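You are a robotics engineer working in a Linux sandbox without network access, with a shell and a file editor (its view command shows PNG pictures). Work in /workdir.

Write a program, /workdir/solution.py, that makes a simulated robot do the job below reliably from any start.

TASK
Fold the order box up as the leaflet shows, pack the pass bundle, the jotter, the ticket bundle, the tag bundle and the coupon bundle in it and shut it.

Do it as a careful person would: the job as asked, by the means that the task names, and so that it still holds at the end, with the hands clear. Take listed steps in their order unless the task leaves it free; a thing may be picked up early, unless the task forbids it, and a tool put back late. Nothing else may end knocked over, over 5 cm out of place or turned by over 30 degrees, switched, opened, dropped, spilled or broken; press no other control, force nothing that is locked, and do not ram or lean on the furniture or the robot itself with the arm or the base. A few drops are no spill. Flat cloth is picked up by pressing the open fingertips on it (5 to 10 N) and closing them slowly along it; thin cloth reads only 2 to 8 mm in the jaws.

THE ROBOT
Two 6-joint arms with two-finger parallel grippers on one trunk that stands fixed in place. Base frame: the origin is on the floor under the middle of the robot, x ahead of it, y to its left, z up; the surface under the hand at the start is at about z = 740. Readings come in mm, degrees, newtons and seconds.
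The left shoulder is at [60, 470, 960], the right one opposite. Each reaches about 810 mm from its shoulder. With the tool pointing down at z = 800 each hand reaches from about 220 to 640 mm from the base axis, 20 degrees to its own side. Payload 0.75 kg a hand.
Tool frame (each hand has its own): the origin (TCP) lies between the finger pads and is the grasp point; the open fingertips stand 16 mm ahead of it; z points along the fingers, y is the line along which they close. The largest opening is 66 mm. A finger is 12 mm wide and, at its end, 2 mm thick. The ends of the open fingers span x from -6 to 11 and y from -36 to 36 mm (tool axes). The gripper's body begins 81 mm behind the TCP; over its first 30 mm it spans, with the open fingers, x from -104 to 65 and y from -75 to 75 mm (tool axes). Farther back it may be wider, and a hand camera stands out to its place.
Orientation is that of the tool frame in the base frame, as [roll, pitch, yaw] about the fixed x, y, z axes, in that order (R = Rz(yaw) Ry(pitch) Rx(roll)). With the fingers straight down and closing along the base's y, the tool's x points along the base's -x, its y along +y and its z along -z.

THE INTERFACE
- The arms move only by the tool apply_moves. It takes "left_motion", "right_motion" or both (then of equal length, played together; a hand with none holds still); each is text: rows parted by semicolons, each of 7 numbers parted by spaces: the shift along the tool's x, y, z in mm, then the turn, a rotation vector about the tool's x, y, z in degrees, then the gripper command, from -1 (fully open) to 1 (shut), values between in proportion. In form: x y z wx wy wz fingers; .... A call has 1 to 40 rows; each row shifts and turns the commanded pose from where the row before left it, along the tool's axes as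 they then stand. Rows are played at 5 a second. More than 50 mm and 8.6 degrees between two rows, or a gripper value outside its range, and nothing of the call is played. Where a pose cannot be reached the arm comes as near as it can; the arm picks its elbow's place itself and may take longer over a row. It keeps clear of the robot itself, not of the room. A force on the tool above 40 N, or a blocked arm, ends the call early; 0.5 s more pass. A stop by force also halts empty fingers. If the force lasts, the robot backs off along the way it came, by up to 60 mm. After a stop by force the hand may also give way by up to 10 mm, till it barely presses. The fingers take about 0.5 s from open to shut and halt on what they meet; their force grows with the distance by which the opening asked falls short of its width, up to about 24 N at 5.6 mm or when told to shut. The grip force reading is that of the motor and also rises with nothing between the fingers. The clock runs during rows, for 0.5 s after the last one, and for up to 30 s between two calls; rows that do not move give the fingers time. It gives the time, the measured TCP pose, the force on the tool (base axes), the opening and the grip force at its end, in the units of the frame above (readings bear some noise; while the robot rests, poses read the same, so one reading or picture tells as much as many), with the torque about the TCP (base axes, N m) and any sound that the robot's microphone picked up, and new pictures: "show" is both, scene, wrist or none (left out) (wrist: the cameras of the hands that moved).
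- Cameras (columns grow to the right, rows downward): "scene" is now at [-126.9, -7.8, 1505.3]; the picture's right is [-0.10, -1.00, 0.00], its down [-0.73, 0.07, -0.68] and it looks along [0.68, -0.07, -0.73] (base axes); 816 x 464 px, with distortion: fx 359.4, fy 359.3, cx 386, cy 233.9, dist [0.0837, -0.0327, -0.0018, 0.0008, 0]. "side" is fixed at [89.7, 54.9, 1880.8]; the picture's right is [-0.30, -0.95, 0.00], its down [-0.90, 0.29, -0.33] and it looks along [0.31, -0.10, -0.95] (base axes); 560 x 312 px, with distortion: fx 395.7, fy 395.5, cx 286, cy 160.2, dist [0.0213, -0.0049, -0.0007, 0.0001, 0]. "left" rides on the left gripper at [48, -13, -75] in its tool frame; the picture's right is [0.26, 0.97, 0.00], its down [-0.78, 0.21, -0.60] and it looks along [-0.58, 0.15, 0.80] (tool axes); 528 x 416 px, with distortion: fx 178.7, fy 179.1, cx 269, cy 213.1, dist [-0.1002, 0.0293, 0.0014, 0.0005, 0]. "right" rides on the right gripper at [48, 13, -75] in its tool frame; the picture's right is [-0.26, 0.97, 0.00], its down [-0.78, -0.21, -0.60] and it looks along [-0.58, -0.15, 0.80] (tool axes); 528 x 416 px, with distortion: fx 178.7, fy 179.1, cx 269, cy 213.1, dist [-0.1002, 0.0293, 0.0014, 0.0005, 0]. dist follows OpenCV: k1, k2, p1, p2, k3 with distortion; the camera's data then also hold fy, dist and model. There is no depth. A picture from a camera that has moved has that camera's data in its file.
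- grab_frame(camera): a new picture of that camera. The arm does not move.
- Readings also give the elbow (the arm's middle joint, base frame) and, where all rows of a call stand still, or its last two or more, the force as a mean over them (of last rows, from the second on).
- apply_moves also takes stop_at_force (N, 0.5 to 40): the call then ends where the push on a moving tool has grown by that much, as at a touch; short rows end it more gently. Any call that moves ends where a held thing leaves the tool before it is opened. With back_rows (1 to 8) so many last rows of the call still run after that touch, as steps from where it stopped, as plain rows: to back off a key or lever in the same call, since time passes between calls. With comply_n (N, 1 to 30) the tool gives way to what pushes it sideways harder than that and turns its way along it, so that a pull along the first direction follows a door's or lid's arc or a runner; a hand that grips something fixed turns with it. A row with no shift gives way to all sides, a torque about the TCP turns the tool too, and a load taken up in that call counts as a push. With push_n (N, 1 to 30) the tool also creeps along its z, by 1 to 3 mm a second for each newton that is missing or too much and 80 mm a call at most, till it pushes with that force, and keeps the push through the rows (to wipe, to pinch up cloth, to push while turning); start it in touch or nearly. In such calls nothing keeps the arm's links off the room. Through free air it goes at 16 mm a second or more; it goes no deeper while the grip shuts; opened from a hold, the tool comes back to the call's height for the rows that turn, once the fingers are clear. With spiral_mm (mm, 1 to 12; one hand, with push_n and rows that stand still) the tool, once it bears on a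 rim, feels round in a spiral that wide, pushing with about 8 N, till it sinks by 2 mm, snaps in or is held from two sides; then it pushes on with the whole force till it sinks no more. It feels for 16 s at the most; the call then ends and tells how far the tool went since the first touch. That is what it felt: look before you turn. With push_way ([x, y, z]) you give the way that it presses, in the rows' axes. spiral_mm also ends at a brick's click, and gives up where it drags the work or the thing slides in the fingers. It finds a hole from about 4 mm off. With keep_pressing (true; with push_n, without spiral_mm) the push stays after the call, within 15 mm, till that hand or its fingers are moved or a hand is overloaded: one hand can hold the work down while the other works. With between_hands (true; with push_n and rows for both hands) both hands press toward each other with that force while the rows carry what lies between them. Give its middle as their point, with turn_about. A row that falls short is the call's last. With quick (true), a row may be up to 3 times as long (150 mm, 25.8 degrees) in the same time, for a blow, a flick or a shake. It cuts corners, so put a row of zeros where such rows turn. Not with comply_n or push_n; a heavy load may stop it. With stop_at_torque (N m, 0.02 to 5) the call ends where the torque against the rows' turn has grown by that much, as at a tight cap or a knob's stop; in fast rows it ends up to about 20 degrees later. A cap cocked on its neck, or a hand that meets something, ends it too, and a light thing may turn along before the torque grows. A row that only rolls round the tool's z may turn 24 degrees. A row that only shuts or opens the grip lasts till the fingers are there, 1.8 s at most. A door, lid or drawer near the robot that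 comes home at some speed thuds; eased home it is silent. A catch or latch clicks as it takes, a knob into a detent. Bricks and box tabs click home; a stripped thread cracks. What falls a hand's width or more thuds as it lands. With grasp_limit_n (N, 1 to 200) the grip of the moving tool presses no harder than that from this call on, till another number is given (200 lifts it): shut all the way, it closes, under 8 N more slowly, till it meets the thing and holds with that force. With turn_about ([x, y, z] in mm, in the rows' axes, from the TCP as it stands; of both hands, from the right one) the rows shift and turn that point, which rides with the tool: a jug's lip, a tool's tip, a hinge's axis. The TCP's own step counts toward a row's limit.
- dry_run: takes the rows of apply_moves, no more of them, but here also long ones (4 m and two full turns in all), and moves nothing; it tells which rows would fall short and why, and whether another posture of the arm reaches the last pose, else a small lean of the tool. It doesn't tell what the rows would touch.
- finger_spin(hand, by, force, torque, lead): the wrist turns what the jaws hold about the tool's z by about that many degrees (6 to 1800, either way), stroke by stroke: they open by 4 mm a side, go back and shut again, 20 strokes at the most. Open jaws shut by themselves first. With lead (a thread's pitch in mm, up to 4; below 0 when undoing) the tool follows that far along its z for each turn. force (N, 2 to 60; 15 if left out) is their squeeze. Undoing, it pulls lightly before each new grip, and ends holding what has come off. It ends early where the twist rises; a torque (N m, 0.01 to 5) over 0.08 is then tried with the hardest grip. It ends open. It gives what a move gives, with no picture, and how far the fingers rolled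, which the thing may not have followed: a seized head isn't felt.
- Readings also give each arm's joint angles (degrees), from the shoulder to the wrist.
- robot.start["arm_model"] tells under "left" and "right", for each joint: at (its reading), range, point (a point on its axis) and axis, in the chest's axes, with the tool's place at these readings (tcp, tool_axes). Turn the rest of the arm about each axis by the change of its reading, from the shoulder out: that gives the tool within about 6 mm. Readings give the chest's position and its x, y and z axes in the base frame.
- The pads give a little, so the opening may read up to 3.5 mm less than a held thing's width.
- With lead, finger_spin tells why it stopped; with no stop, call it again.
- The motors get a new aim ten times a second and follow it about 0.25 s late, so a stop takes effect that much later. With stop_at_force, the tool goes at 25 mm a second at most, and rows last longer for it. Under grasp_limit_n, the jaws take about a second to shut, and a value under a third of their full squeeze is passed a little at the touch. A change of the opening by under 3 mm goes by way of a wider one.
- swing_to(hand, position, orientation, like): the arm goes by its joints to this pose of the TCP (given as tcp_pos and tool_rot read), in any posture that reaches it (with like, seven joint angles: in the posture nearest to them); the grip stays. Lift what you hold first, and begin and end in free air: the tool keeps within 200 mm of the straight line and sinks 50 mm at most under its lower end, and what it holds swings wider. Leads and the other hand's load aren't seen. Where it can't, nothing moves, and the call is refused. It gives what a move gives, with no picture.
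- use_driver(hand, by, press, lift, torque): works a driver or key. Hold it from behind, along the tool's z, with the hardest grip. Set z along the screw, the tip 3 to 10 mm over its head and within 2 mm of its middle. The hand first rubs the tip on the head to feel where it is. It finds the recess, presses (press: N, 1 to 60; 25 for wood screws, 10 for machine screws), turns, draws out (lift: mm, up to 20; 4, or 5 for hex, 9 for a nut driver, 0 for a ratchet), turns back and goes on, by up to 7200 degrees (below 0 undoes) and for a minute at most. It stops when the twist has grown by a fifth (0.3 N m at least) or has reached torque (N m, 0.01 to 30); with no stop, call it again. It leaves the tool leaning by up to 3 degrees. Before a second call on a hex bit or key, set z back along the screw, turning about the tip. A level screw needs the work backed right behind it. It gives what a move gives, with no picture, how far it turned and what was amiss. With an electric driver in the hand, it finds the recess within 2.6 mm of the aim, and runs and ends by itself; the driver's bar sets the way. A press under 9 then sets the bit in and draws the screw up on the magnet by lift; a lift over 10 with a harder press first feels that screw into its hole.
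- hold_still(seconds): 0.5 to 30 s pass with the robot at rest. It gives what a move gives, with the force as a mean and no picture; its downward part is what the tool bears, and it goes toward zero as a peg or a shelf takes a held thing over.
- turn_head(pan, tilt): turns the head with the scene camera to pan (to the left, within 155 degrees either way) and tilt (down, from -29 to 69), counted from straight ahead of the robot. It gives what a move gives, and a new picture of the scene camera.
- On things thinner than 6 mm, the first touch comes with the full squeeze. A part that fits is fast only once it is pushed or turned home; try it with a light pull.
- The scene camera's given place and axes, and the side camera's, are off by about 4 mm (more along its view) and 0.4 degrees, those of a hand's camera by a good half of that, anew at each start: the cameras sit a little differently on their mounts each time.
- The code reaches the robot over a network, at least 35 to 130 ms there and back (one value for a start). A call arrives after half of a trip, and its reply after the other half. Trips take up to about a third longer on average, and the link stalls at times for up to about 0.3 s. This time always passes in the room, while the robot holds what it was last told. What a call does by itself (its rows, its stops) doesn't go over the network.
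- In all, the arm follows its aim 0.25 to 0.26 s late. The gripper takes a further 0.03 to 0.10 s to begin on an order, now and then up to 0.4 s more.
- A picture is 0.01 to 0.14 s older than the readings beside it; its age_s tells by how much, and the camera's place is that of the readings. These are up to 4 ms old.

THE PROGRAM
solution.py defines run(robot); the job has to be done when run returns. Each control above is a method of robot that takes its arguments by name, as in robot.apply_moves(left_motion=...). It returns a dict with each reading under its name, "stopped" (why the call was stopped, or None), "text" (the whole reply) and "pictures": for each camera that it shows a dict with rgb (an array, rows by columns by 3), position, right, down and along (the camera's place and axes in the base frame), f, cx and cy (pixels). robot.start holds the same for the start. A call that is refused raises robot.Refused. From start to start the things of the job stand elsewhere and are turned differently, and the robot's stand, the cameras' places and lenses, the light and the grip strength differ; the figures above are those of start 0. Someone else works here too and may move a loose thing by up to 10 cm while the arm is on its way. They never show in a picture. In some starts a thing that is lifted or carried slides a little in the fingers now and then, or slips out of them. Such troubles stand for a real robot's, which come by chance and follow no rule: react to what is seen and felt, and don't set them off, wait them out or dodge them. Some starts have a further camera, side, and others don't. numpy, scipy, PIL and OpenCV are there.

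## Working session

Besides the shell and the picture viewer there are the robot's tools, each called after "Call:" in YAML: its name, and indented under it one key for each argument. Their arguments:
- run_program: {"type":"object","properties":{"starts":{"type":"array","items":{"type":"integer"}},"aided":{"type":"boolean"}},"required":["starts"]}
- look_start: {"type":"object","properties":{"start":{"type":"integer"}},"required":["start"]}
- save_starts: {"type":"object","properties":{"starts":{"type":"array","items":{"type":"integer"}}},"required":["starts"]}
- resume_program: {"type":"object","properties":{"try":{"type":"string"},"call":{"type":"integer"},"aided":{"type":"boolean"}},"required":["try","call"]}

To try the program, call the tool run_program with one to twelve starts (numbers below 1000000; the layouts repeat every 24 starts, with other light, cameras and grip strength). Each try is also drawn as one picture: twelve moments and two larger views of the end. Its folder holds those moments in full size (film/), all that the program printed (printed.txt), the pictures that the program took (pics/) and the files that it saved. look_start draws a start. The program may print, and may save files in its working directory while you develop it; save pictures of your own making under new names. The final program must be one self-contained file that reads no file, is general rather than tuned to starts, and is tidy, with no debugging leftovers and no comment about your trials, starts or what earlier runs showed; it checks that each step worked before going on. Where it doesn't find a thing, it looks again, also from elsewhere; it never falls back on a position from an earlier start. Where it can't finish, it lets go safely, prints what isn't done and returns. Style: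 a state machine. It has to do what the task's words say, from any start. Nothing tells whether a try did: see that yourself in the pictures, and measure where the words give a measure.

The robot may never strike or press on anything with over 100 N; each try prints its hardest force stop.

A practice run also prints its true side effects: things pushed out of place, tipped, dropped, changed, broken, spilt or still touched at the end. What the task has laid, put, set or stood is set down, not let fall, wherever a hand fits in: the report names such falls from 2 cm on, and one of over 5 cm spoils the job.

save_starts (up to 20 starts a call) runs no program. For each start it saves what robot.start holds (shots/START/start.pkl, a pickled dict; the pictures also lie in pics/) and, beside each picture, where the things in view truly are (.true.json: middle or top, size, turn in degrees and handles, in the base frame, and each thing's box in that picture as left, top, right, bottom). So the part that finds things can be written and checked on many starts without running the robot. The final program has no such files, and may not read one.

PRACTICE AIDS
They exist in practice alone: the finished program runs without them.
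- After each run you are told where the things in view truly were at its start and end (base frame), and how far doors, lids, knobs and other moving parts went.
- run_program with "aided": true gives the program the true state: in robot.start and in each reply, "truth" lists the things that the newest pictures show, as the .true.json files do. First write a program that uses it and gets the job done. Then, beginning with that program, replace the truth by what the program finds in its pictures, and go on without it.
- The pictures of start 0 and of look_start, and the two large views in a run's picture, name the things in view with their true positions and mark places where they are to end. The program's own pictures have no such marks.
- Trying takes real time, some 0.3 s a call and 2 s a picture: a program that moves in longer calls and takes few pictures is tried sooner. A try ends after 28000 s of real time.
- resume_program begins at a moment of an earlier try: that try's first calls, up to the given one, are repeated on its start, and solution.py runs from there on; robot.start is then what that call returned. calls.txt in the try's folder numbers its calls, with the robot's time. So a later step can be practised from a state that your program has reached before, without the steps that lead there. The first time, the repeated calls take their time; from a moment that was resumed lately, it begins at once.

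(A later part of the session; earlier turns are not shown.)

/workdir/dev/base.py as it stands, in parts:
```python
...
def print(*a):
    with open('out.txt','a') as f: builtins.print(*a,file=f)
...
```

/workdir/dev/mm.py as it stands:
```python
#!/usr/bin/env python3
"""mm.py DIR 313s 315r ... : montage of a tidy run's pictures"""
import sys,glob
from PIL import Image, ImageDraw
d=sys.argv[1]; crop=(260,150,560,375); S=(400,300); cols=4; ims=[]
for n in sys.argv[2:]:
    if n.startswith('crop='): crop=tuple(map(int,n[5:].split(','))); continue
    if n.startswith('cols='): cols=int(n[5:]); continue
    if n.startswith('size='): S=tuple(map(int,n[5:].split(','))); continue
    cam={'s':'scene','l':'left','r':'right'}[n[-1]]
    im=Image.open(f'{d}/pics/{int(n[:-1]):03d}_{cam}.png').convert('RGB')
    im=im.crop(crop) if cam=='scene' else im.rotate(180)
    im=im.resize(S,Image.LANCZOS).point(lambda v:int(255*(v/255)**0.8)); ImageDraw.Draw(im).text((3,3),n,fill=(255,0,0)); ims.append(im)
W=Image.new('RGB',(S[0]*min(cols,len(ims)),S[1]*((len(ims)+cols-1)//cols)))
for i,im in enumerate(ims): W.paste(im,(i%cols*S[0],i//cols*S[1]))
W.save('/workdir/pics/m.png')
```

```bash
cd /workdir && sed -n 60,130p src/h_lid.py; sed -n 120,275p src/g_pack.py; sed -n 75,145p src/f_steps.py; cat runs/111_start137/pics/025_scene.json | tr -d ' \n' | cut -c1-500; echo; for s in 137 142 143 145 147; do echo $s $(ls runs/111_start$s/pics/*.png | sed 's/.*\///; s/_\(.\).*/\1/' | tr '\n' ' '); done
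```

```text
            taking = [withdrawn(first, 45), first]
        rising = [grip(angle, np.interp(angle, (45, peak), (14, 19)), 18 - 0.47 * angle, pull=6)
                  for angle in np.linspace(max(back + lid - 14, 20), peak, 10)]
        return [*taking, taking[-1].but(gap=0), *rising, grip(65, 12, 0), grip(42, 10, 5), grip(42, 10, 5, gap=36)]

    return [(abs(x) / 10, way(flip, x)) for flip in (1, -1) for x in (0, 30, -30)]


def lift_lid(rig):
    """Draw the back wall up against the ears and hold it there till its crease has set."""
    ways = choose(rig, {"right": lid_lifts(rig), "left": tray_holds(rig)})
    poses = ways["right"]
    held = next(number for number, pose in enumerate(poses) if pose.gap == 0)
    take_places(rig, ways, {"right": 25, "left": 25})
    rig.outcomes = [dict(zip(SHUT, angles)) for angles in ((42, 10, 5), (22, 12, 10), (5, 15, 15), (0, 0, 20), (0, 0, 5))]
    rig.pinches = 0
    rig.move({"right": poses[1:held]}, speed=5)
    probe(rig, ("scene",), "scooped")
    rig.move({"right": [poses[held]]}, wait=2)
    probe(rig, ("scene",), "gripped")
    check_card(rig, "right", "the flap")
    rig.move({"right": poses[held + 1:-3]}, speed=10, wait=25)
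    probe(rig, ("scene",), "lid lifted")
    say("  lifted", rig.shortfall("right") @ box_axes(rig), rig.reply["right_wrist_force"], rig.reply["right_finger_gap"])
    rig.move({"right": poses[-3:-1]}, speed=10)
    release(rig, "right", poses[-1], withdrawn(poses[-1], 60))
    let_go(rig, "left")


def rim_turns(rig, name, peak):
    """Ways to take a wing or the flap of the raised lid between the fingers and turn it about its crease."""
    rim, aim = RIMS[name], FOLDS[name].aim
    back, lid, start = (rig.estimate.angle(crease) for crease in ("back", "lid", name))

    def way(flip, pitch, rise):
        def pose(angle, rise=0, gap=0):
            creases = {"back": back + rise * 0.6, "lid": lid + rise * 0.4, name: angle}
            return astride(rig, name, creases, rim.spot, (np.sin(pitch * RAD), np.cos(pitch * RAD)), flip, gap)
        first = pose(start, 0, 52)
        return [withdrawn(first, 45), first, *[pose(start, rise * k / 4) for k in range(4)],
                *[pose(angle, rise) for angle in np.linspace(start, peak, 20)],
                pose((peak + aim) / 2, rise), pose(aim), pose(aim, 0, 26)]

    return [(abs(pitch - rim.pitches[0]) / 2 + abs(rise) / 5, way(flip, pitch, rise))
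            for flip in (1, -1) for pitch in rim.pitches for rise in rim.rises]


def turn_rim(rig, name):
    """Turn a wing or the flap in beyond its angle and hold it there till the crease has set."""
    def expect(*angles):
        rig.outcomes = [{**others, name: angle} for angle in angles]

    aim, peak = FOLDS[name].aim, overbend(rig, name)
    others = {"back": rig.estimate.angle("back"), "lid": rig.estimate.angle("lid"), "flap": 0}
    ways = choose(rig, {"right": rim_turns(rig, name, peak), "left": tray_holds(rig)})
    _, first, grip, *turning, halfway, home, opened = ways["right"]
    take_places(rig, ways, {"right": 10, "left": 25})
    rig.trim("right", UP)
    expect(rig.estimate.angle(name), 0, aim / 2, aim, -30)
    rig.move({"right": [first, grip]}, speed=6, wait=2)
    check_card(rig, "right", "the lid's rim")
    probe(rig, ("scene", "left"), "rim gripped")
    rig.move({"right": turning}, spin=7, wait=30)
    probe(rig, ("scene", "left"), "rim turned to %d" % peak)
    check_card(rig, "right", "the lid's rim")
    expect(aim, 0)
    rig.peaks[name] = peak
    rig.move({"right": [halfway, home]}, spin=7)
    release(rig, "right", opened, withdrawn(opened, 55))
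    let_go(rig, "left")

    return (hand, *best[hand])


def look_closely(rig, hand, bundle, pose):
    """Go to the pose and see the bundle from there; its old place no longer counts."""
    del rig.bundles[bundle.name]
    travel(rig, {hand: within_reach(hand, pose).but(gap=WIDEST), OTHER[hand]: rest_pose(OTHER[hand])}, 100)
    return see_bundle(rig, rig.view(hand), bundle.name, [bundle.place], floor=bundle.floor)


def feel_down(rig, hand, pose):
    """Lower the hand till it bears on something; gives how far above the pose it comes to rest."""
    rig.move({hand: [hover(pose, 8)]}, speed=3)
    if rig.shortfall(hand)[2] > -4.5:
        rig.move({hand: [pose.but(-UP, force=(0, 0, -5))]}, speed=3)
    return rig.now(hand).position[2] - pose.position[2]


def draw_aside(rig, bundle, target):
    """Press the fingertips on a bundle that lies where it cannot be gripped and draw it to where it can."""
    hand = "left" if bundle.place[1] > 0 else "right"
    top = vec(*bundle.place[:2], TABLE + bundle.floor + BUNDLE_HEIGHT)
    things = np.vstack([card_spheres(rig.estimate.frames())[:, :2]]
                       + [other.points() for other in rig.bundles.values() if other.name != bundle.name])

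    def worth(shift):
        way = [Bundle(bundle.name, bundle.place + shift * t, bundle.floor) for t in (0.3, 0.6, 1)]
        room = min(step.distance(things) for step in way)
        remoteness = np.linalg.norm(way[-1].place[:2] - (400, 400 * SIDE_OF[hand]))
        return max(transfers(rig, way[-1], target)[1], -25) + 2 * min(room, 10) - remoteness / 8

    def way(lean, swivel):
        direction = heading(hand, top) + swivel
        start = resting_on(top + rz(direction) @ vec(6, 0, 0), leaning(direction, lean), 14, 9)
        drag = start.force + 5 * unit(shift)
        return lean / 5 + abs(swivel) / 15, [start, start.but(force=drag), start.but(shift, force=drag)]

    shift = max((rz(angle) @ vec(length, 0, 0) for angle in range(0, 360, 30) for length in (40, 75)), key=worth)
    ways = [way(lean, swivel) for lean in (0, 15, 30, 40) for swivel in (0, 20, -20, 35, -35, 50, -50)]
    score, poses = ranked(rig.estimate, hand, ways, vacant=bundle.place)[0]
    if score < -18:
        raise Cramped("the %s hand cannot get at the %s" % (hand, bundle.name))
    say("  draw", bundle.name, shift, "lean %.0f score %.0f" % (np.arccos(-poses[0].axes[2, 2]) / RAD, score))
    seen = look_closely(rig, hand, bundle, looking(hand, top, 220, 20, heading(hand, top)))
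    if not seen:
        return
    if np.linalg.norm((seen.place - bundle.place)[:2]) > 15:
        rig.bundles[bundle.name] = seen
        return
    poses = [pose.but((seen.place - bundle.place) * (1, 1, 0)) for pose in poses]
    travel(rig, {hand: hover(poses[0], 20)}, 60)
    height = feel_down(rig, hand, poses[0])
    say("  felt %.1f" % height)
    probe(rig, ("scene", hand), "on the bundle")
    rig.move({hand: [pose.but(UP * height) for pose in poses]}, speed=10)
    rig.move({hand: [hover(poses[-1], 0), hover(poses[-1], 30)]}, speed=10)


def take_bundle(rig, hand, bundle, grip):
    """Feel for the floor beside the bundle and close the fingers on it just above."""
    travel(rig, {hand: hover(grip, 25)}, 60)
    rig.trim(hand)
    height = feel_down(rig, hand, hover(grip, -GRIP_HEIGHT))
    say("  touch %.1f" % height, rig.reply[hand + "_wrist_force"])
    if height > 9.5:
        raise Trouble("a finger came down on something beside the %s" % bundle.name)
    grip = hover(grip, height if bundle.floor < BUNDLE_HEIGHT else 4)
    rig.move({hand: [grip, grip, grip.but(gap=bundle.width - 9)]}, wait=2)
    if abs(rig.reply[hand + "_finger_gap"] - bundle.width + 1) > 3.5:
        raise Trouble("the fingers did not close on the %s" % bundle.name)
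    rig.carried = hand, rig.goal(hand)


def carry_way(rig, hand, start, end):
    """Poses from one grip to the other: low over the table, and into the tray from its side, just over the wall."""
    def lifted(pose):
        clear = -in_tray(rig, pose.tip()) if rig.estimate.angle("front") > 45 else np.inf
        height = TABLE + GRIP_HEIGHT + np.interp(clear, (60, 78), (66, 30))
        return within_reach(hand, pose.but(UP * (height - pose.tip()[2]), gap=start.gap, force=(0, 0, 1)))
    inner, outer = sorted((in_tray(rig, pose.tip()) for pose in (start, end)), reverse=True)
    gate = [box_point(rig, 210 * SIDE_OF[hand], 0, 0)[:2]] if inner > 0 and outer < -130 else []
    return [lifted(pose) for pose in (start, *transit(hand, start, end, gate, 18))]


def put_bundle(rig, hand, bundle, grip, target, leave):
    """Carry the bundle over, allow for how it then sits in the fingers, and set it down."""
    way = carry_way(rig, hand, rig.goal(hand), leave)
    low = max(next((k for k, pose in enumerate(way) if pose.tip()[2] > TABLE + 45), len(way)), 1)
    rig.move({hand: way[:low]}, speed=25, carrying=True)
    now = rig.now(hand)
    turned = now.axes @ grip.axes.T
    middle = now.position + turned @ (vec(*bundle.place[:2], TABLE + bundle.floor) - grip.position)
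    lengthwise = unit(now.axes[:, 0] * (1, 1, 0))
    yaw = bundle.place[2] + np.arctan2(turned[1, 0], turned[0, 0]) / RAD
    held = see_bundle(rig, rig.view(hand), bundle.name, [middle], 24, middle[2] - TABLE, [yaw])
    slid = (held.place - middle)[:2] @ lengthwise[:2] if held else 0
    say("  slid %.1f" % slid)
    shifted = leave.but(-slid * unit(leave.axes[:, 0] * (1, 1, 0)))
    if abs(slid) > 7 and crowding(rig, target, shifted) < crowding(rig, target, leave) + 1:
        leave = shifted
    leave = leave.but(gap=way[0].gap)
    rig.move({hand: carry_way(rig, hand, way[low - 1], leave)}, speed=22, carrying=True)
    if in_tray(rig, target.place) > 0:
        confirm_box(rig)
    rig.move({hand: [hover(leave, 22)]}, speed=22, carrying=True)
    rig.trim(hand, (0.6, 0.6, 0))
    rig.move({hand: [hover(leave, 14), hover(leave, 7)]}, speed=8, carrying=True)
    rig.move({hand: [leave.but(force=(0, 0, -3))]}, speed=3)
    say("  down", rig.now(hand).position - leave.position)
    free = leave.but(gap=bundle.width + 6)
    rig.carried = None
    rig.move({hand: [free]}, wait=2)
    rig.move({hand: [hover(free, 20), hover(free, 55 - target.floor),
                     within_reach(hand, hover(free, 95 - target.floor).but(gap=WIDEST))]}, speed=15, wait=1)


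def back_off(rig):
    """Set down whatever is held, open the fingers and take both hands up and away."""
    if rig.carried and rig.reply[rig.carried[0] + "_grip_force"] > 5 < rig.reply[rig.carried[0] + "_finger_gap"]:
        hand, grip = rig.carried
        rig.carried = None
        rig.move({hand: carry_way(rig, hand, rig.goal(hand).but(gap=grip.gap), grip) + [grip.but(force=(0, 0, -3))]}, speed=10)
    rig.carried = None
    for hand in HANDS:
        pose = rig.goal(hand).but(force=(0, 0, 0))
        rig.move({hand: [pose, *[pose.but(gap=min(rig.now(hand).gap + 10, WIDEST))] * 2]}, grasp_limit_n=FULL_GRIP)
        away = withdrawn(rig.goal(hand), np.clip(TABLE + 100 - pose.tip()[2], 40, 100))
        try:
            rig.move({hand: [within_reach(hand, away)]}, speed=15)
        except Cramped:
            rig.swing(hand, rest_pose(hand))


def move_bundle(rig, name, target):
    """Take the bundle to the target and see where it has come to lie; or, if it has moved, only see that."""
    bundle = rig.bundles[name]
    hand, score, grips = transfers(rig, bundle, target)
    say("  transfer", bundle.name, hand, round(score))
    if score < -8:
        draw_aside(rig, bundle, target)
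        return
    seen = look_closely(rig, hand, bundle, hover(grips[0], 85))
    if not seen:
        return
    taker, score, grips = transfers(rig, seen, target)
    if np.linalg.norm((seen.place - bundle.place)[:2]) < 25 and taker == hand and score >= -8:
        take_bundle(rig, hand, seen, grips[0])
        put_bundle(rig, hand, seen, grips[0], target, grips[1])
        yaw = seen.place[2] + rotvec(grips[1].axes @ grips[0].axes.T)[2]
        yaw = target.place[2] + 180 * round((yaw - target.place[2]) / 180)
        seen = see_bundle(rig, rig.view(hand), name, [target.place], 40, target.floor, [yaw])
    if seen:
        rig.bundles[name] = seen


def swept_by(rig, places):
            raise Moved("the %s hand does not see the blank where it should be" % hand)


def stand_back(rig):
    """Take both hands out of the way, to where their cameras see the part of the box that is being worked on."""
    lids = np.vstack([lid_spheres(rig.estimate.supposing(outcome)) for outcome in [{}, *rig.outcomes]])
    poses = {}
    for hand in HANDS:
        target = box_point(rig, 0, rig.focus, 0) + vec(0, 70 * SIDE_OF[hand], 0)
        options = []
        for distance, tilt, swivel in product((290, 340, 390), (25, 40), (15, -10, -35)):
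            pose = looking(hand, target, distance, tilt, heading(hand, target) - swivel * SIDE_OF[hand])
            cost = distance / 25 + tilt / 5 - swivel / 15
            options.append((min(freedom(hand, [pose]) + 25, card_room(hand, [pose], lids), 35) - cost, pose))
        poses[hand] = max(options, key=lambda pair: pair[0])[1]
    travel(rig, poses)


def inspect(rig):
    """See where the box is now, and which of the outcomes of the last step has come about."""
    rig.estimate.loosen(5, 2)
    for attempt in range(2):
        stand_back(rig)
        match, trial = best_fit(rig, [rig.view(camera) for camera in CAMERAS], rig.outcomes, (16, 10, 5, 3, 3))
        if match > FITTING:
            rig.estimate.take(trial).settle()
            rig.outcomes = [{}]
            return
        if attempt == 0:
            search_box(rig, rig.outcomes)
    raise Moved("the box is not to be seen as it should be")


def confirm_box(rig):
    """Make sure that the box has stayed where it was while the hands were on their way."""
    trial = Estimate().take(rig.estimate)
    trial.loosen(5, 2)
    match = trial.fit([rig.view("scene")], (6, 3, 3))
    shift = abs(trial.x - rig.estimate.x)[PLACE]
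    say("  confirm %.2f" % match, shift)
    if match < 0.55 or (shift > (5, 5, 2.5)).any():
        raise Moved("the box has been moved")


def hover(pose, height=15):
    return pose.but(UP * height, force=(0, 0, 0))


def withdrawn(pose, distance):
    return pose.but(-pose.axes[:, 2] * distance, force=(0, 0, 0))


def take_places(rig, ways, heights={}):
    """Bring each hand down from above to the first pose of its way."""
    travel(rig, {hand: hover(poses[0], heights.get(hand, 15)) for hand, poses in ways.items()})
    confirm_box(rig)
    for hand in ways:
        rig.trim(hand)
    rig.move({hand: [hover(poses[0], 0), poses[0]] for hand, poses in ways.items()}, speed=5)


def let_go(rig, hand):
    rig.move({hand: [hover(rig.goal(hand), 0), hover(rig.goal(hand))]})


def release(rig, hand, opened, away):
    """Open the fingers, give them time to come free, and only then take the hand away."""
    rig.move({hand: [opened]}, wait=2)
    rig.move({hand: [away]}, speed=15)


{"position":[-132.0,-8.2,1498.0],"right":[-0.1094,-0.994,0.0],"down":[-0.7877,0.0867,-0.6099],"along":[0.6062,-0.0667,-0.7925],"f":356.6,"cx":386.0,"cy":233.9,"fy":356.5,"dist":[0.0837,-0.0327,-0.0018,0.0008,0],"model":"radial","age_s":0.077}

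137 000l 000r 000s 000s 004s 007l 011l 015l 018l 022l 025s 028r 032r 036r 039r 043r 045s 047s 050l 057l 066l 068s 075s 076l 077r 080s 088s 089l 090r 093s 105s 106l 107r 109s 116s 117l 118r 120s 127s 128l 129r 131s 142s 143l 144r 146s 152s 153l 154r 156s 168s 169l 170r 172s 184s 185l 186r 188s 199s 200l 201r 203s 214s 215l 216r 218s 224s 225l 226r 228s 236s 237l 238r 240s 246s 247l 248r 250s 260s 261l 262r 264s 273s 274l 275r 277s 303s 304l 305r 307s 313s 314l 315r 317s 323s 324l 325r 327s 334s 335l 336r 338s 350s 351l 352r 354s 365s 366l 367r 369s 379s 380l 381r 383s 393s 394l 395r 398s 408s 409l 410r 412l 418l 420s 426l 428l 434l 436s 442l 444r 451s 453r 459r 461s 467r 469r 475r 477s 483r 485r 491r 493s 499r 502s 512s 513l 514r 516s 528s 529l 530r
142 000l 000r 000s 000s 004s 007l 011l 015l 018l 022l 025s 028r 032r 036r 039r 043r 045s 047s 050l 057l 066l 068l 076l 084l 086s 093s 094l 095r 097s 104s 105l 106r 108s 119s 120l 121r 123s 129s 130l 131r 133s 141s 142l 143r 145s 155s 156l 157r 159s 165s 166l 167r 169s 181s 182l 183r 185s 196s 197l 198r 200s 211s 212l 213r 215s 226s 227l 228r 230s 236s 237l 238r 240s 246s 247l 248r 250s 260s 261l 262r 264s 273s 274l 275r 277s 305s 306l 307r 309s 315s 316l 317r 319s 325s 326l 327r 329s 336s 337l 338r 340s 352s 353l 354r 356s 367s 368l 369r 371s 382s 383l 384r 386s 396s 397l 398r 401s 411s 412l 413r 415l 421l 423s 429l 431l 437l 439s 445l 447r 453r 455s 461r 463r 469r 471s 477r 479r 485r 487s 493r 496s 506s 507l 508r 510s 522s 523l 524r
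143 000l 000r 000s 000s 004s 007l 011l 015l 018l 022l 024s 027r 031r 035r 038r 042r 045s 047s 050l 057l 066l 068r 076r 084r 087r 094r 102r 105r 112r 120r 122s 129s 130l 131r 133s 140s 141l 142r 144s 154s 155l 156r 158s 164s 165l 166r 168s 175s 176l 177r 179s 189s 190l 191r 193s 199s 200l 201r 203s 214s 215l 216r 218s 229s 230l 231r 233s 244s 245l 246r 248s 259s 260l 261r 263s 269s 270l 271r 273s 279s 280l 281r 283s 292s 293l 294r 296s 305s 306l 307r 309s 334s 335l 336r 338r 344r 351r 353s 359s 360l 361r 363s 369s 370l 371r 373s 379s 380l 381r 383s 395s 396l 397r 399s 409s 410l 411r 413s 423s 424l 425r 427s 437s 438l 439r 442s 452s 453l 454r 456l 462l 464s 470l 472l 478l 480s 486l 488r 494r 496s 502r 504r 510r 512s 518r 520r 526r 528s 534r 537s 547s 548l 549r 551s 563s 564l 565r
145 000l 000r 000s 000s 004s 007l 011l 015l 018l 022l 024s 027r 031r 035r 038r 042r 044s 046s 049r 056r 064r 067s 074s 075l 076r 079s 087s 088l 089r 092s 104s 105l 106r 108r 117r 125r 127s 133s 134l 135r 137s 145s 146l 147r 149s 159s 160l 161r 163s 169s 170l 171r 173s 185s 186l 187r 189s 200s 201l 202r 204s 215s 216l 217r 219s 230s 231l 232r 234s 240s 241l 242r 244s 250s 251l 252r 254s 264s 265l 266r 268s 277s 278l 279r 281s 302s 303l 304r 306s 312s 313l 314r 316s 322s 323l 324r 326s 332s 333l 334r 336s 348s 349l 350r 352s 363s 364l 365r 368s 378s 379l 380r 382s 392s 393l 394r 396s 406s 407l 408r 411s 422s 423l 424r 426l 441s 442l 443r 445s 447l 453l 455s 461l 463l 469l 471s 477l 479r 485r 487s 493r 495r 501r 503s 509r 511r 517r 519s 525r 528s 538s 539l 540r 542s 554s 555l 556r
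147 000l 000r 000s 000s 004s 007l 011l 015l 018l 022l 024s 027r 031r 035r 038r 042r 044s 046s 049s 056s 057l 058r 061s 069s 070l 071r 074s 086s 087l 088r 090s 097s 098l 099r 101s 109s 110l 111r 113s 124s 125l 126r 128s 134s 135l 136r 138s 150s 151l 152r 154s 166s 167l 168r 170s 181s 182l 183r 185s 196s 197l 198r 200s 206s 207l 208r 210s 216s 217l 218r 220s 230s 231l 232r 234s 243s 244l 245r 247s 273s 274l 275r 277r 293s 294l 295r 297s 299r 305r 313r 315s 321s 322l 323r 325s 331s 332l 333r 335s 341s 342l 343r 345s 357s 358l 359r 361s 372s 373l 374r 376s 386s 387l 388r 390s 400s 401l 402r 405s 415s 416l 417r 419l 425l 427s 433l 435l 441l 443s 449l 451r 457r 459s 465r 467r 473r 475s 481r 483r 489r 491s 497r 500s 510s 511l 512r 514s 526s 527l 528r
```

```bash
cd /workdir && grep -n "swing" solution.py; sed -n '/^def travel/,/^def [a-z]/p' solution.py; sed -n '/    def swing/,/    def [a-z]/p' solution.py
```

```text
741:    def swing(self, hand, pose):
750:        self.note(self.robot.swing_to(hand=hand, position=position.tolist(),
951:            rig.swing(hand, way[0])
1726:            rig.swing(hand, rest_pose(hand))
2055:            self.rig.swing(hand, rest_pose(hand))
def travel(rig, targets, height=130):
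    """Take the hands up, across and down to the targets: the fingertips at least so high, and over the lid if need be."""
    lid = lid_spheres(rig.estimate)

    def across(hand, height):
        start, end = (within_reach(hand, pose.but(UP * max(TABLE + height - pose.tip()[2], 0), force=(0, 0, 0)))
                      for pose in (rig.goal(hand), targets[hand]))
        return [start, *transit(hand, start, end)]

    ways = {}
    for hand, target in targets.items():
        way = across(hand, height)
        if card_room(hand, way, lid) < min(card_room(hand, [way[0], way[-1]], lid) - 3, 30):
            way = across(hand, max(lid[:, 2].max() + 35 - TABLE, height))
        rig.arms[hand].trim[:] = 0
        if rig.arms[hand].adrift:
            rig.move({hand: way[:1]})
            rig.swing(hand, way[0])
        ways[hand] = way + [target]
    rig.move(ways, speed=40, spin=8)


# ------------------------------------------------- watching and placing the box

CAMERAS = ("scene", *HANDS)
FITTING = 0.7               # the least share of the outline that matches where the estimate is right


class Moved(Trouble):
    """The box is not where it was."""


def rest_pose(hand):
    def swing(self, hand, pose):
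        """Go to a pose in free air by the joints, which also tells where the command stands."""
        arm = self.arms[hand]
        arm.restart(pose.but(gap=self.reply[hand + "_finger_gap"]))
        position, axes = arm.command
        like = np.insert(joint_angles(hand, position, axes), 2, 0)
        if hand == "left":
            like *= (-1, 1, 1, 1, -1, 1, -1)
        orientation = Rotation.from_matrix(axes).as_euler("xyz", degrees=True)
        self.note(self.robot.swing_to(hand=hand, position=position.tolist(),
                                      orientation=orientation.tolist(), like=like.tolist()))
        arm.adrift = False

    def move(self, ways, speed=30, spin=6, wait=0, carrying=False, **options):
```

```bash
cd /workdir && sed -n 752,815p solution.py; grep -n "adrift" solution.py; python3 dev/mm.py runs/111_start137 cols=3 273s 277s 303s 304l 305r 307s; cp pics/m.png pics/m137.png; python3 dev/mm.py runs/111_start147 cols=4 247s 273s 274l 275r 277r 293s 294l 295r; cp pics/m.png pics/m147.png; python3 dev/mm.py runs/111_start145 cols=4 411s 422s 423l 424r 426l 441s 442l 443r; cp pics/m.png pics/m145.png
```

```text
        arm.adrift = False

    def move(self, ways, speed=30, spin=6, wait=0, carrying=False, **options):
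        """Take each hand through its list of poses, then stay for so many rows."""
        routes = {hand: self.arms[hand].route(poses, speed, spin) for hand, poses in ways.items()}
        for hand, route in routes.items():
            frames = [chain(hand, self.estimate.reading(hand, p.position, p.axes))[:2] for p in (self.goal(hand), *route)]
            if way_margin(hand, frames) < min(reach_margin(hand, *frames[0]) - 1, 0.5):
                raise Cramped("a pose is out of the %s hand's reach" % hand)
        done, length = 0, max(map(len, routes.values())) + wait
        while done < length:
            texts, reached = {hand: [] for hand in routes}, []
            while done < length and len(reached) < 40:
                rows = {hand: self.arms[hand].row(route[min(done, len(route) - 1)]) for hand, route in routes.items()}
                for hand, (row, _) in rows.items():
                    texts[hand].append(" ".join("%.4f" % v for v in row))
                done += all(there for _, there in rows.values())
                reached.append(done)
            reply = self.note(self.robot.apply_moves(
                **{hand + "_motion": ";".join(rows) for hand, rows in texts.items()}, **options))
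            stop = reply["stopped"] or ("out of reach" if "out of reach" in reply["text"] else "")
            if stop:
                for hand in HANDS:
                    self.arms[hand].restart(self.now(hand))
                if carrying or "left the tool" not in stop:
                    raise (Cramped if "out of reach" in stop else Stopped)(stop)
                row = re.search(r"row (\d+)", stop)
                done = min(reached[int(row[1]) - 1] if row else done, length - 1)

    def view(self, camera):
        reply = self.listen(self.robot.grab_frame(camera=camera))
        return View(camera, reply["pictures"][camera], self.reply)


# ---------------------------------------------------------- choosing poses

SIDE_OF = {"left": 1, "right": -1}
OTHER = {"left": "right", "right": "left"}
PLATE_X, PLATE_Z = 185.0, 846.0       # the robot's own deck, with the margin that it keeps
LEAFLET_X, LEAFLET_Y = 598.0, 320.0   # the leaflet leans back somewhere beyond this x, and within this y to either side


def box_axes(rig):
    return rz(rig.estimate.x[2])


def box_point(rig, x, y, z):
    return vec(*rig.estimate.x[:2], TABLE) + box_axes(rig) @ vec(x, y, z)


def lid_slope(rig):
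    return rig.estimate.angle("back") + rig.estimate.angle("lid")


def pointing(closing, lean=(0, 0, 0)):
    """Tool axes with y along the closing line, pointing down, then turned by the lean."""
    y = unit(np.array(closing, float))
    return turn(lean) @ np.array([np.cross(y, -UP), y, -UP]).T


def heading(hand, point):
    d = point - SHOULDER[hand]
    return np.arctan2(d[1], d[0]) / RAD

658:        self.adrift = True          # whether the robot's commanded pose is known only roughly
676:        self.strain, self.drag, self.trim, self.adrift = None, np.zeros(6), np.zeros(3), True
752:        arm.adrift = False
949:        if rig.arms[hand].adrift:
```

```bash
cd /workdir && cmp solution.py dev/final_111.py && cmp solution.py runs/111_start147/solution.py && echo "same as tested build"; for x in 137:240:267 147:214:263 145:372:408; do IFS=: read s a b <<<"$x"; echo "== $s"; sed -n "${a},${b}p" runs/111_start$s/calls.txt | awk '{printf "%s:%s:%s(+%.1f) ", $1,$2,substr($4,1,5),$2-p; p=$2}'; echo; done; echo "== 136 (no swing)"; sed -n "235,275p" runs/111_start136/calls.txt | awk '{printf "%s:%s:%s(+%.1f) ", $1,$2,substr($4,1,5),$2-p; p=$2}'
```

```text
same as tested build
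== 137
240:458.7:apply(+458.7) 241:460.3:apply(+1.6) 242:463.5:apply(+3.2) 243:463.6:grab_(+0.1) 244:463.8:grab_(+0.2) 245:463.9:grab_(+0.1) 246:468.2:apply(+4.3) 247:468.3:grab_(+0.1) 248:470.5:apply(+2.2) 249:474.9:apply(+4.4) 250:478.0:apply(+3.1) 251:478.8:apply(+0.8) 252:481.4:apply(+2.6) 253:484.6:apply(+3.2) 254:487.4:apply(+2.8) 255:488.6:apply(+1.2) 256:489.7:apply(+1.1) 257:493.5:apply(+3.8) 258:495.3:apply(+1.8) 259:497.7:apply(+2.4) 260:499.1:apply(+1.4) 261:506.9:apply(+7.8) 262:511.1:apply(+4.2) 263:512.1:apply(+1.0) 264:513.3:apply(+1.2) 265:514.7:apply(+1.4) 266:515.8:apply(+1.1) 267:516.6:swing(+0.8) 
== 147
214:421.5:apply(+421.5) 215:423.1:apply(+1.6) 216:426.4:apply(+3.3) 217:426.5:grab_(+0.1) 218:426.8:grab_(+0.3) 219:426.9:grab_(+0.1) 220:431.2:apply(+4.3) 221:431.3:grab_(+0.1) 222:433.4:apply(+2.1) 223:437.8:apply(+4.4) 224:440.6:apply(+2.8) 225:441.4:apply(+0.8) 226:444.0:apply(+2.6) 227:447.4:apply(+3.4) 228:450.2:apply(+2.8) 229:451.4:apply(+1.2) 230:452.5:apply(+1.1) 231:457.3:apply(+4.8) 232:459.1:apply(+1.8) 233:461.6:apply(+2.5) 234:463.0:apply(+1.4) 235:470.8:apply(+7.8) 236:476.0:apply(+5.2) 237:477.1:apply(+1.1) 238:478.3:apply(+1.2) 239:479.7:apply(+1.4) 240:480.7:apply(+1.0) 241:481.5:swing(+0.8) 242:482.5:apply(+1.0) 243:483.4:swing(+0.9) 244:486.8:apply(+3.4) 245:486.9:grab_(+0.1) 246:487.1:grab_(+0.2) 247:487.2:grab_(+0.1) 248:492.5:apply(+5.3) 249:492.7:grab_(+0.2) 250:494.5:apply(+1.8) 251:496.5:apply(+2.0) 252:497.7:apply(+1.2) 253:500.3:apply(+2.6) 254:502.5:apply(+2.2) 255:503.7:apply(+1.2) 256:504.9:apply(+1.2) 257:506.1:apply(+1.2) 258:507.7:apply(+1.6) 259:508.6:apply(+0.9) 260:509.4:swing(+0.8) 261:510.4:apply(+1.0) 262:511.2:swing(+0.8) 263:514.7:apply(+3.5) 
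== 145
372:766.3:apply(+766.3) 373:772.6:apply(+6.3) 374:772.6:grab_(+0.0) 375:772.7:grab_(+0.1) 376:772.8:grab_(+0.1) 377:776.3:apply(+3.5) 378:779.2:apply(+2.9) 379:779.3:grab_(+0.1) 380:781.4:apply(+2.1) 381:782.8:apply(+1.4) 382:791.4:apply(+8.6) 383:792.1:apply(+0.7) 384:794.4:apply(+2.3) 385:795.5:apply(+1.1) 386:796.7:apply(+1.2) 387:800.9:apply(+4.2) 388:802.5:apply(+1.6) 389:808.0:apply(+5.5) 390:808.0:grab_(+0.0) 391:808.1:grab_(+0.1) 392:808.2:grab_(+0.1) 393:815.1:apply(+6.9) 394:815.2:grab_(+0.1) 395:817.1:apply(+1.9) 396:819.1:apply(+2.0) 397:820.3:apply(+1.2) 398:822.1:apply(+1.8) 399:824.3:apply(+2.2) 400:825.7:apply(+1.4) 401:827.2:apply(+1.5) 402:828.4:apply(+1.2) 403:829.6:apply(+1.2) 404:830.6:apply(+1.0) 405:831.4:swing(+0.8) 406:832.2:apply(+0.8) 407:833.0:swing(+0.8) 408:838.2:apply(+5.2) 
== 136 (no swing)
235:446.2:apply(+446.2) 236:446.3:grab_(+0.1) 237:448.3:apply(+2.0) 238:453.4:apply(+5.1) 239:454.9:apply(+1.5) 240:456.3:apply(+1.4) 241:462.1:apply(+5.8) 242:465.0:apply(+2.9) 243:466.6:apply(+1.6) 244:469.9:apply(+3.3) 245:470.0:grab_(+0.1) 246:470.2:grab_(+0.2) 247:470.3:grab_(+0.1) 248:474.2:apply(+3.9) 249:474.3:grab_(+0.1) 250:476.6:apply(+2.3) 251:478.0:apply(+1.4) 252:484.0:apply(+6.0) 253:485.7:apply(+1.7) 254:487.9:apply(+2.2) 255:489.2:apply(+1.3) 256:490.8:apply(+1.6) 257:493.9:apply(+3.1) 258:494.0:grab_(+0.1) 259:494.1:grab_(+0.1) 260:494.2:grab_(+0.1) 261:498.6:apply(+4.4) 262:498.7:grab_(+0.1) 263:500.8:apply(+2.1) 264:505.3:apply(+4.5) 265:507.9:apply(+2.6) 266:510.8:apply(+2.9) 267:514.0:apply(+3.2) 268:516.9:apply(+2.9) 269:519.7:apply(+2.8) 270:522.5:apply(+2.8) 271:523.8:apply(+1.3) 272:525.5:apply(+1.7) 273:530.4:apply(+4.9) 274:532.2:apply(+1.8) 275:534.6:apply(+2.4) 
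```

View /workdir/pics/m147.png

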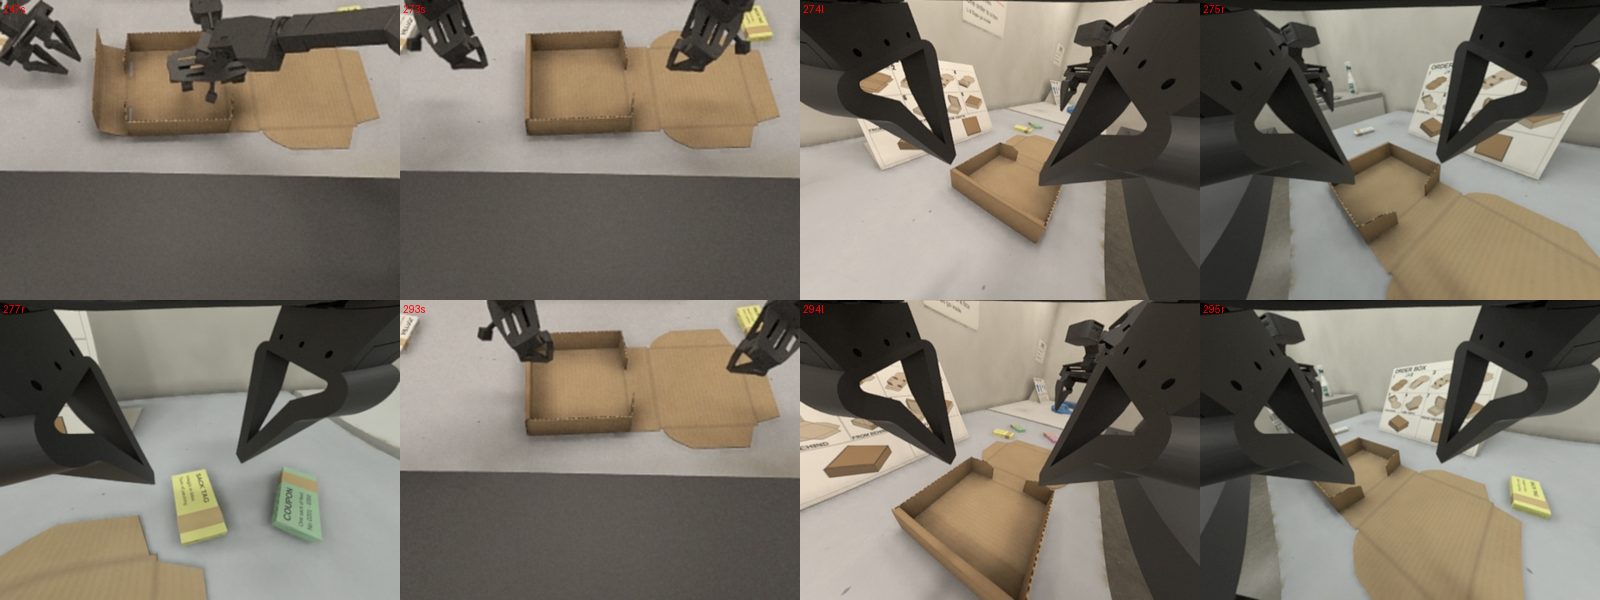

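View /workdir/pics/m145.png

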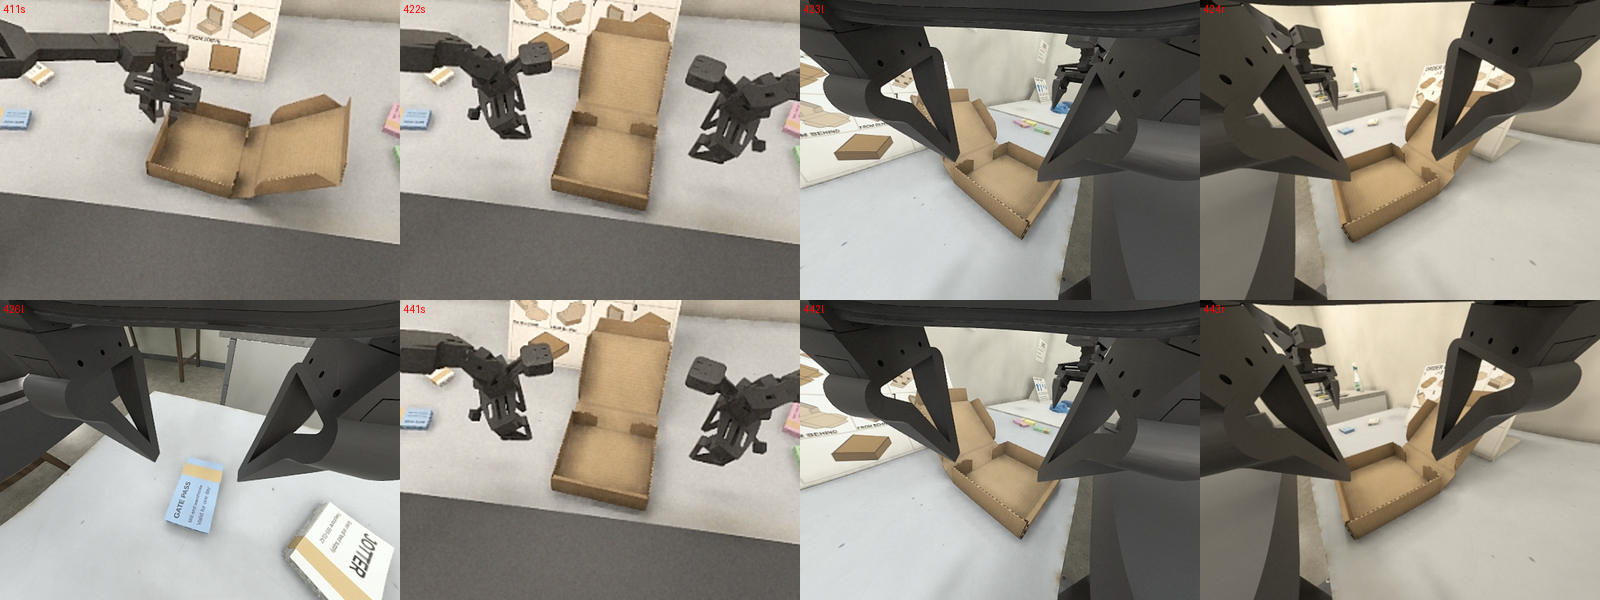

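View /workdir/pics/m137.png

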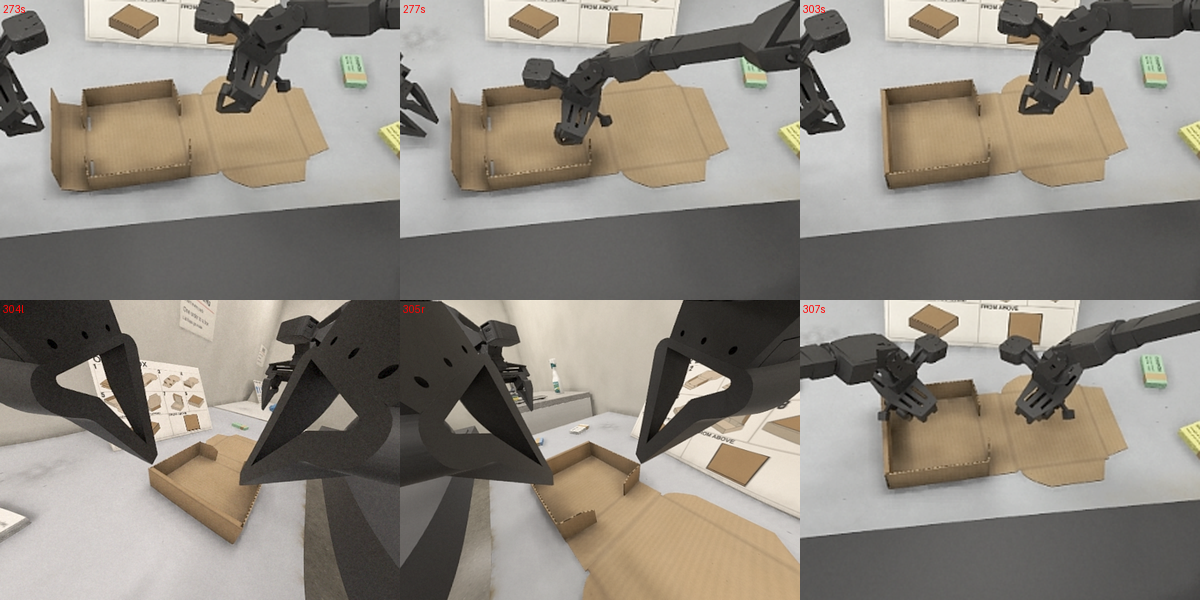

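```bash
cd /workdir && cp dev/final_111.py solution.py && cat >> solution.py <<'E'


_whole_job = run


def run(robot):
    if robot.start["t"] < 100:
        return _whole_job(robot)
    print("STOPPED:", robot.start["stopped"])
    print(robot.start["text"][:900])
    for camera in ("left", "right", "scene"):
        robot.grab_frame(camera=camera)
E
for x in 142:253:262 143:281:290; do IFS=: read s a b <<<"$x"; echo "== $s"; sed -n "${a},${b}p" runs/111_start$s/calls.txt | awk '{printf "%s:%s(+%.1f) ", $1,substr($4,1,5),$2-p; p=$2}'; echo; done
```

```text
== 142
253:apply(+466.1) 254:apply(+2.9) 255:apply(+1.1) 256:apply(+2.5) 257:apply(+3.2) 258:apply(+2.8) 259:apply(+2.7) 260:apply(+2.8) 261:apply(+1.1) 262:apply(+1.1) 
== 143
281:grab_(+525.8) 282:apply(+2.0) 283:apply(+4.5) 284:apply(+3.2) 285:apply(+1.4) 286:apply(+2.9) 287:apply(+3.2) 288:apply(+2.8) 289:apply(+1.2) 290:apply(+1.1) 
```

Call:
resume_program:
  try: "111_start147"
  call: 254

```text
start 147: the program ran to its end; ended at 503 s after 3 calls; force stops 0; side effects: none; picture: runs/112_start147/film.png
truly, at the start (base frame, mm): order box middle [467.0, 58.0, 741.0], turned 172.0 degrees; pass bundle middle [311.0, 389.0, 748.0], turned 57.0 degrees; order box inside top [467.0, 56.0, 743.0], turned 172.0 degrees; jotter middle [520.0, 360.0, 748.0], turned 168.0 degrees; ticket bundle middle [379.0, -480.0, 748.0], turned -46.0 degrees; tag bundle middle [557.0, -350.0, 748.0], turned -171.0 degrees; coupon bundle middle [546.0, -469.0, 748.0], turned -33.0 degrees; order box right front ear middle [362.0, 191.0, 741.0], turned to -0.0 degrees (shut 90.0, open 0.0); order box right side middle [346.0, 74.0, 741.0], turned to 0.0 degrees (shut 90.0, open 0.0); order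 box front wall middle [483.0, 174.0, 741.0], turned to -0.0 degrees (shut 90.0, open 0.0); order box wall top middle [487.0, 202.0, 741.0], turned to -0.0 degrees (shut 90.0, open 0.0); order box inner wall middle [491.0, 230.0, 741.0], turned to -0.0 degrees (shut 90.0, open 0.0); order box right back ear middle [330.0, -41.0, 741.0], turned to 0.0 degrees (shut 90.0, open 0.0); order box back wall middle [451.0, -59.0, 741.0], turned to -0.0 degrees (shut 90.0, open 0.0); order box left front ear middle [604.0, 157.0, 741.0], turned to -0.0 degrees (shut 90.0, open 0.0); order box left side middle [588.0, 41.0, 741.0], turned to 0.0 degrees (shut 90.0, open 0.0)
truly, at the end (base frame, mm): order box middle [396.0, 2.0, 741.0], turned -177.0 degrees; pass bundle middle [311.0, 389.0, 748.0], turned 57.0 degrees; order box inside top [396.0, 1.0, 743.0], turned -177.0 degrees; jotter middle [520.0, 360.0, 748.0], turned 168.0 degrees; ticket bundle middle [379.0, -480.0, 748.0], turned -46.0 degrees; tag bundle middle [557.0, -350.0, 748.0], turned -170.0 degrees; coupon bundle middle [546.0, -469.0, 748.0], turned -33.0 degrees; order box left lid wing middle [521.0, -223.0, 742.0], turned to 0.4 degrees (shut 90.0, open 0.0); order box lid flap middle [416.0, -334.0, 742.0], turned to 0.4 degrees (shut 90.0, open 0.0); order box lid middle [410.0, -227.0, 742.0], turned to -0.0 degrees (shut 90.0, open 0.0); order box left back ear middle [469.0, -85.0, 767.0], turned to 83.5 degrees (shut 90.0, open 0.0); order box back wall middle [403.0, -115.0, 742.0], turned to 0.0 degrees (shut 90.0, open 0.0); order box right lid wing middle [298.0, -237.0, 742.0], turned to 0.4 degrees (shut 90.0, open 0.0); order box right back ear middle [333.0, -95.0, 767.0], turned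 to 79.6 degrees (shut 90.0, open 0.0); leaflet middle [737.0, -20.0, 873.0], turned -90.0 degrees; order box left side middle [492.0, 8.0, 767.0], turned to 90.4 degrees (shut 90.0, open 0.0)
truly, parts that move: order box right front ear turns from 90 (shut) to 0 (open) degrees: -0 at the start, -61.1 to 147.1 on the way, 89.6 at the end; order box right side turns from 90 (shut) to 0 (open) degrees: 0 at the start, 0 to 155 on the way, 90.3 at the end; order box front wall turns from 90 (shut) to 0 (open) degrees: -0 at the start, -0.2 to 90.6 on the way, 89.5 at the end; order box wall top turns from 90 (shut) to 0 (open) degrees: -0 at the start, -0 to 103.5 on the way, 94.2 at the end; order box inner wall turns from 90 (shut) to 0 (open) degrees: -0 at the start, -0 to 109.1 on the way, 85 at the end; order box right back ear turns from 90 (shut) to 0 (open) degrees: 0 at the start, -61.1 to 138 on the way, 79.6 at the end; order box back wall turns from 90 (shut) to 0 (open) degrees: -0 at the start, -0.3 to 0.5 on the way, 0 at the end; order box left front ear turns from 90 (shut) to 0 (open) degrees: -0 at the start, -70.1 to 142.6 on the way, 89.6 at the end
STOPPED: stopped in row 4 (right hand): the held thing left the tool; the commanded pose is now the measured one
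t: 502.5
left_tcp_pos: [332.6, 432.5, 1021.0]
left_tool_rot: [-180.0, 1.2, -179.5]
left_wrist_force: [1.1, -0.3, 1.2]
left_torque: [-0.05, 0.16, 0.01]
left_finger_gap: 65.9
left_grip_force: 0.1
left_joint angles: [7.9, -16.0, 0.0, 114.5, -0.1, 80.4, 8.4]
left_elbow: [35.0, 474.1, 1265.0]
right_tcp_pos: [575.6, -366.2, 787.9]
right_tool_rot: [-179.4, 11.0, -168.5]
right_wrist_force: [2.3, 1.1, 0.0]
right_torque: [-0.07, 0.13, 0.01]
right_finger_gap: 35.9
right_grip_force: 0.0
right_joint angles: [11.6, 40.1, 0.0, 83.7, -0.9, 45.2, 0.7]
right_elbow: [294.0, -422.2, 1150.9]
right joints allow a turn about the tool's z of: [170.0, -170.0]
chest position: [-0.0, 0.0, 960.0]
chest axes: [[1.0, 0.0, 0.0], [0.0, 1.0, 0.0], [0.0, 0.0, 1.0]]
head pan, tilt: [1.3, 57.4]
stopped in row 4 (right hand): the held thing left the tool; the commanded pose is now the measured one
```

Call:
resume_program:
  try: "111_start145"
  call: 399

```text
start 145: the program ran to its end; ended at 825 s after 3 calls; force stops 0; side effects: none; picture: runs/113_start145/film.png
truly, at the start (base frame, mm): order box middle [375.0, 85.0, 741.0], turned -171.0 degrees; pass bundle middle [401.0, 463.0, 748.0], turned 96.0 degrees; order box inside top [375.0, 83.0, 743.0], turned -171.0 degrees; jotter middle [558.0, 455.0, 748.0], turned -122.0 degrees; ticket bundle middle [535.0, -418.0, 748.0], turned 163.0 degrees; tag bundle middle [618.0, -243.0, 748.0], turned -178.0 degrees; coupon bundle middle [412.0, -341.0, 748.0], turned -166.0 degrees; order box right lid wing middle [301.0, -163.0, 741.0], turned to 0.0 degrees (shut 90.0, open 0.0); order box lid middle [411.0, -142.0, 741.0], turned to 0.0 degrees (shut 90.0, open 0.0); order box right back ear middle [273.0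, -50.0, 741.0], turned to 0.0 degrees (shut 90.0, open 0.0); order box right side middle [254.0, 65.0, 741.0], turned to 0.0 degrees (shut 90.0, open 0.0); order box right front ear middle [235.0, 181.0, 741.0], turned to -0.0 degrees (shut 90.0, open 0.0); order box back wall middle [393.0, -31.0, 741.0], turned to -0.0 degrees (shut 90.0, open 0.0); order box lid flap middle [428.0, -248.0, 741.0], turned to 0.0 degrees (shut 90.0, open 0.0); order box front wall middle [356.0, 201.0, 741.0], turned to -0.0 degrees (shut 90.0, open 0.0); order box wall top middle [351.0, 229.0, 741.0], turned to -0.0 degrees (shut 90.0, open 0.0)
truly, at the end (base frame, mm): order box middle [347.0, -4.0, 742.0], turned -96.0 degrees; pass bundle middle [402.0, 461.0, 748.0], turned 95.0 degrees; order box inside top [349.0, -4.0, 743.0], turned -96.0 degrees; jotter middle [558.0, 455.0, 748.0], turned -122.0 degrees; ticket bundle middle [522.0, -435.0, 748.0], turned 155.0 degrees; tag bundle middle [504.0, -492.0, 748.0], turned -3.0 degrees; coupon bundle middle [403.0, -432.0, 748.0], turned -174.0 degrees; order box left side middle [357.0, 92.0, 767.0], turned to 89.8 degrees (shut 90.0, open 0.0); order box left back ear middle [444.0, 54.0, 767.0], turned to 85.6 degrees (shut 90.0, open 0.0); order box left front ear middle [266.0, 72.0, 767.0], turned to 89.6 degrees (shut 90.0, open 0.0); order box left lid wing middle [545.0, 69.0, 845.0], turned to 86.7 degrees (shut 90.0, open 0.0); order box right lid wing middle [526.0, -116.0, 845.0], turned to 89.3 degrees (shut 90.0, open 0.0); order box inner wall middle [263.0, 5.0, 767.0], turned to 84.3 degrees (shut 90.0, open 0.0); order box wall top middle [259.0, 5.0, 792.0], turned to 94.9 degrees (shut 90.0, open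 0.0); order box front wall middle [256.0, 6.0, 767.0], turned to 89.5 degrees (shut 90.0, open 0.0); order box right side middle [337.0, -100.0, 767.0], turned to 89.8 degrees (shut 90.0, open 0.0)
truly, parts that move: order box right lid wing turns from 90 (shut) to 0 (open) degrees: 0 at the start, 0 to 152.2 on the way, 89.3 at the end; order box lid turns from 90 (shut) to 0 (open) degrees: 0 at the start, -0.3 to 16.5 on the way, 4.1 at the end; order box right back ear turns from 90 (shut) to 0 (open) degrees: 0 at the start, -53.7 to 138.6 on the way, 85.6 at the end; order box right side turns from 90 (shut) to 0 (open) degrees: 0 at the start, 0 to 155.2 on the way, 89.8 at the end; order box right front ear turns from 90 (shut) to 0 (open) degrees: -0 at the start, -53.3 to 144.5 on the way, 89.6 at the end; order box back wall turns from 90 (shut) to 0 (open) degrees: -0 at the start, -0.5 to 0.3 on the way, -0 at the end; order box lid flap turns from 90 (shut) to 0 (open) degrees: 0 at the start, -32.8 to 96.6 on the way, 54.9 at the end; order box front wall turns from 90 (shut) to 0 (open) degrees: -0 at the start, -0.2 to 90.7 on the way, 89.5 at the end
STOPPED: stopped in row 8 (left hand): the held thing left the tool; the commanded pose is now the measured one
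t: 824.3
left_tcp_pos: [394.1, 400.0, 786.4]
left_tool_rot: [178.5, 0.0, -101.7]
left_wrist_force: [3.6, -0.9, -1.4]
left_torque: [0.06, 0.12, -0.05]
left_finger_gap: 42.0
left_grip_force: 0.1
left_joint angles: [11.8, 20.2, 0.0, 121.3, 0.1, 40.0, 89.9]
left_elbow: [216.0, 437.0, 1221.1]
right_tcp_pos: [326.4, -437.5, 1020.8]
right_tool_rot: [-177.5, -1.6, -178.5]
right_wrist_force: [-0.7, -0.2, -2.0]
right_torque: [0.05, -0.08, 0.01]
right_finger_gap: 65.7
right_grip_force: 0.0
right_joint angles: [8.6, -15.3, 0.0, 113.9, -2.2, 83.3, 7.4]
right_elbow: [37.9, -472.9, 1264.9]
left joints allow a turn about the tool's z of: [260.0, -80.0]
chest position: [-0.1, -0.2, 960.0]
chest axes: [[1.0, 0.0, 0.0], [0.0, 1.0, 0.0], [0.0, 0.0, 1.0]]
head pan, tilt: [7.8, 50.9]
stopped in row 8 (left hand): the held thing left the tool; the commanded pose is now the measured one
```

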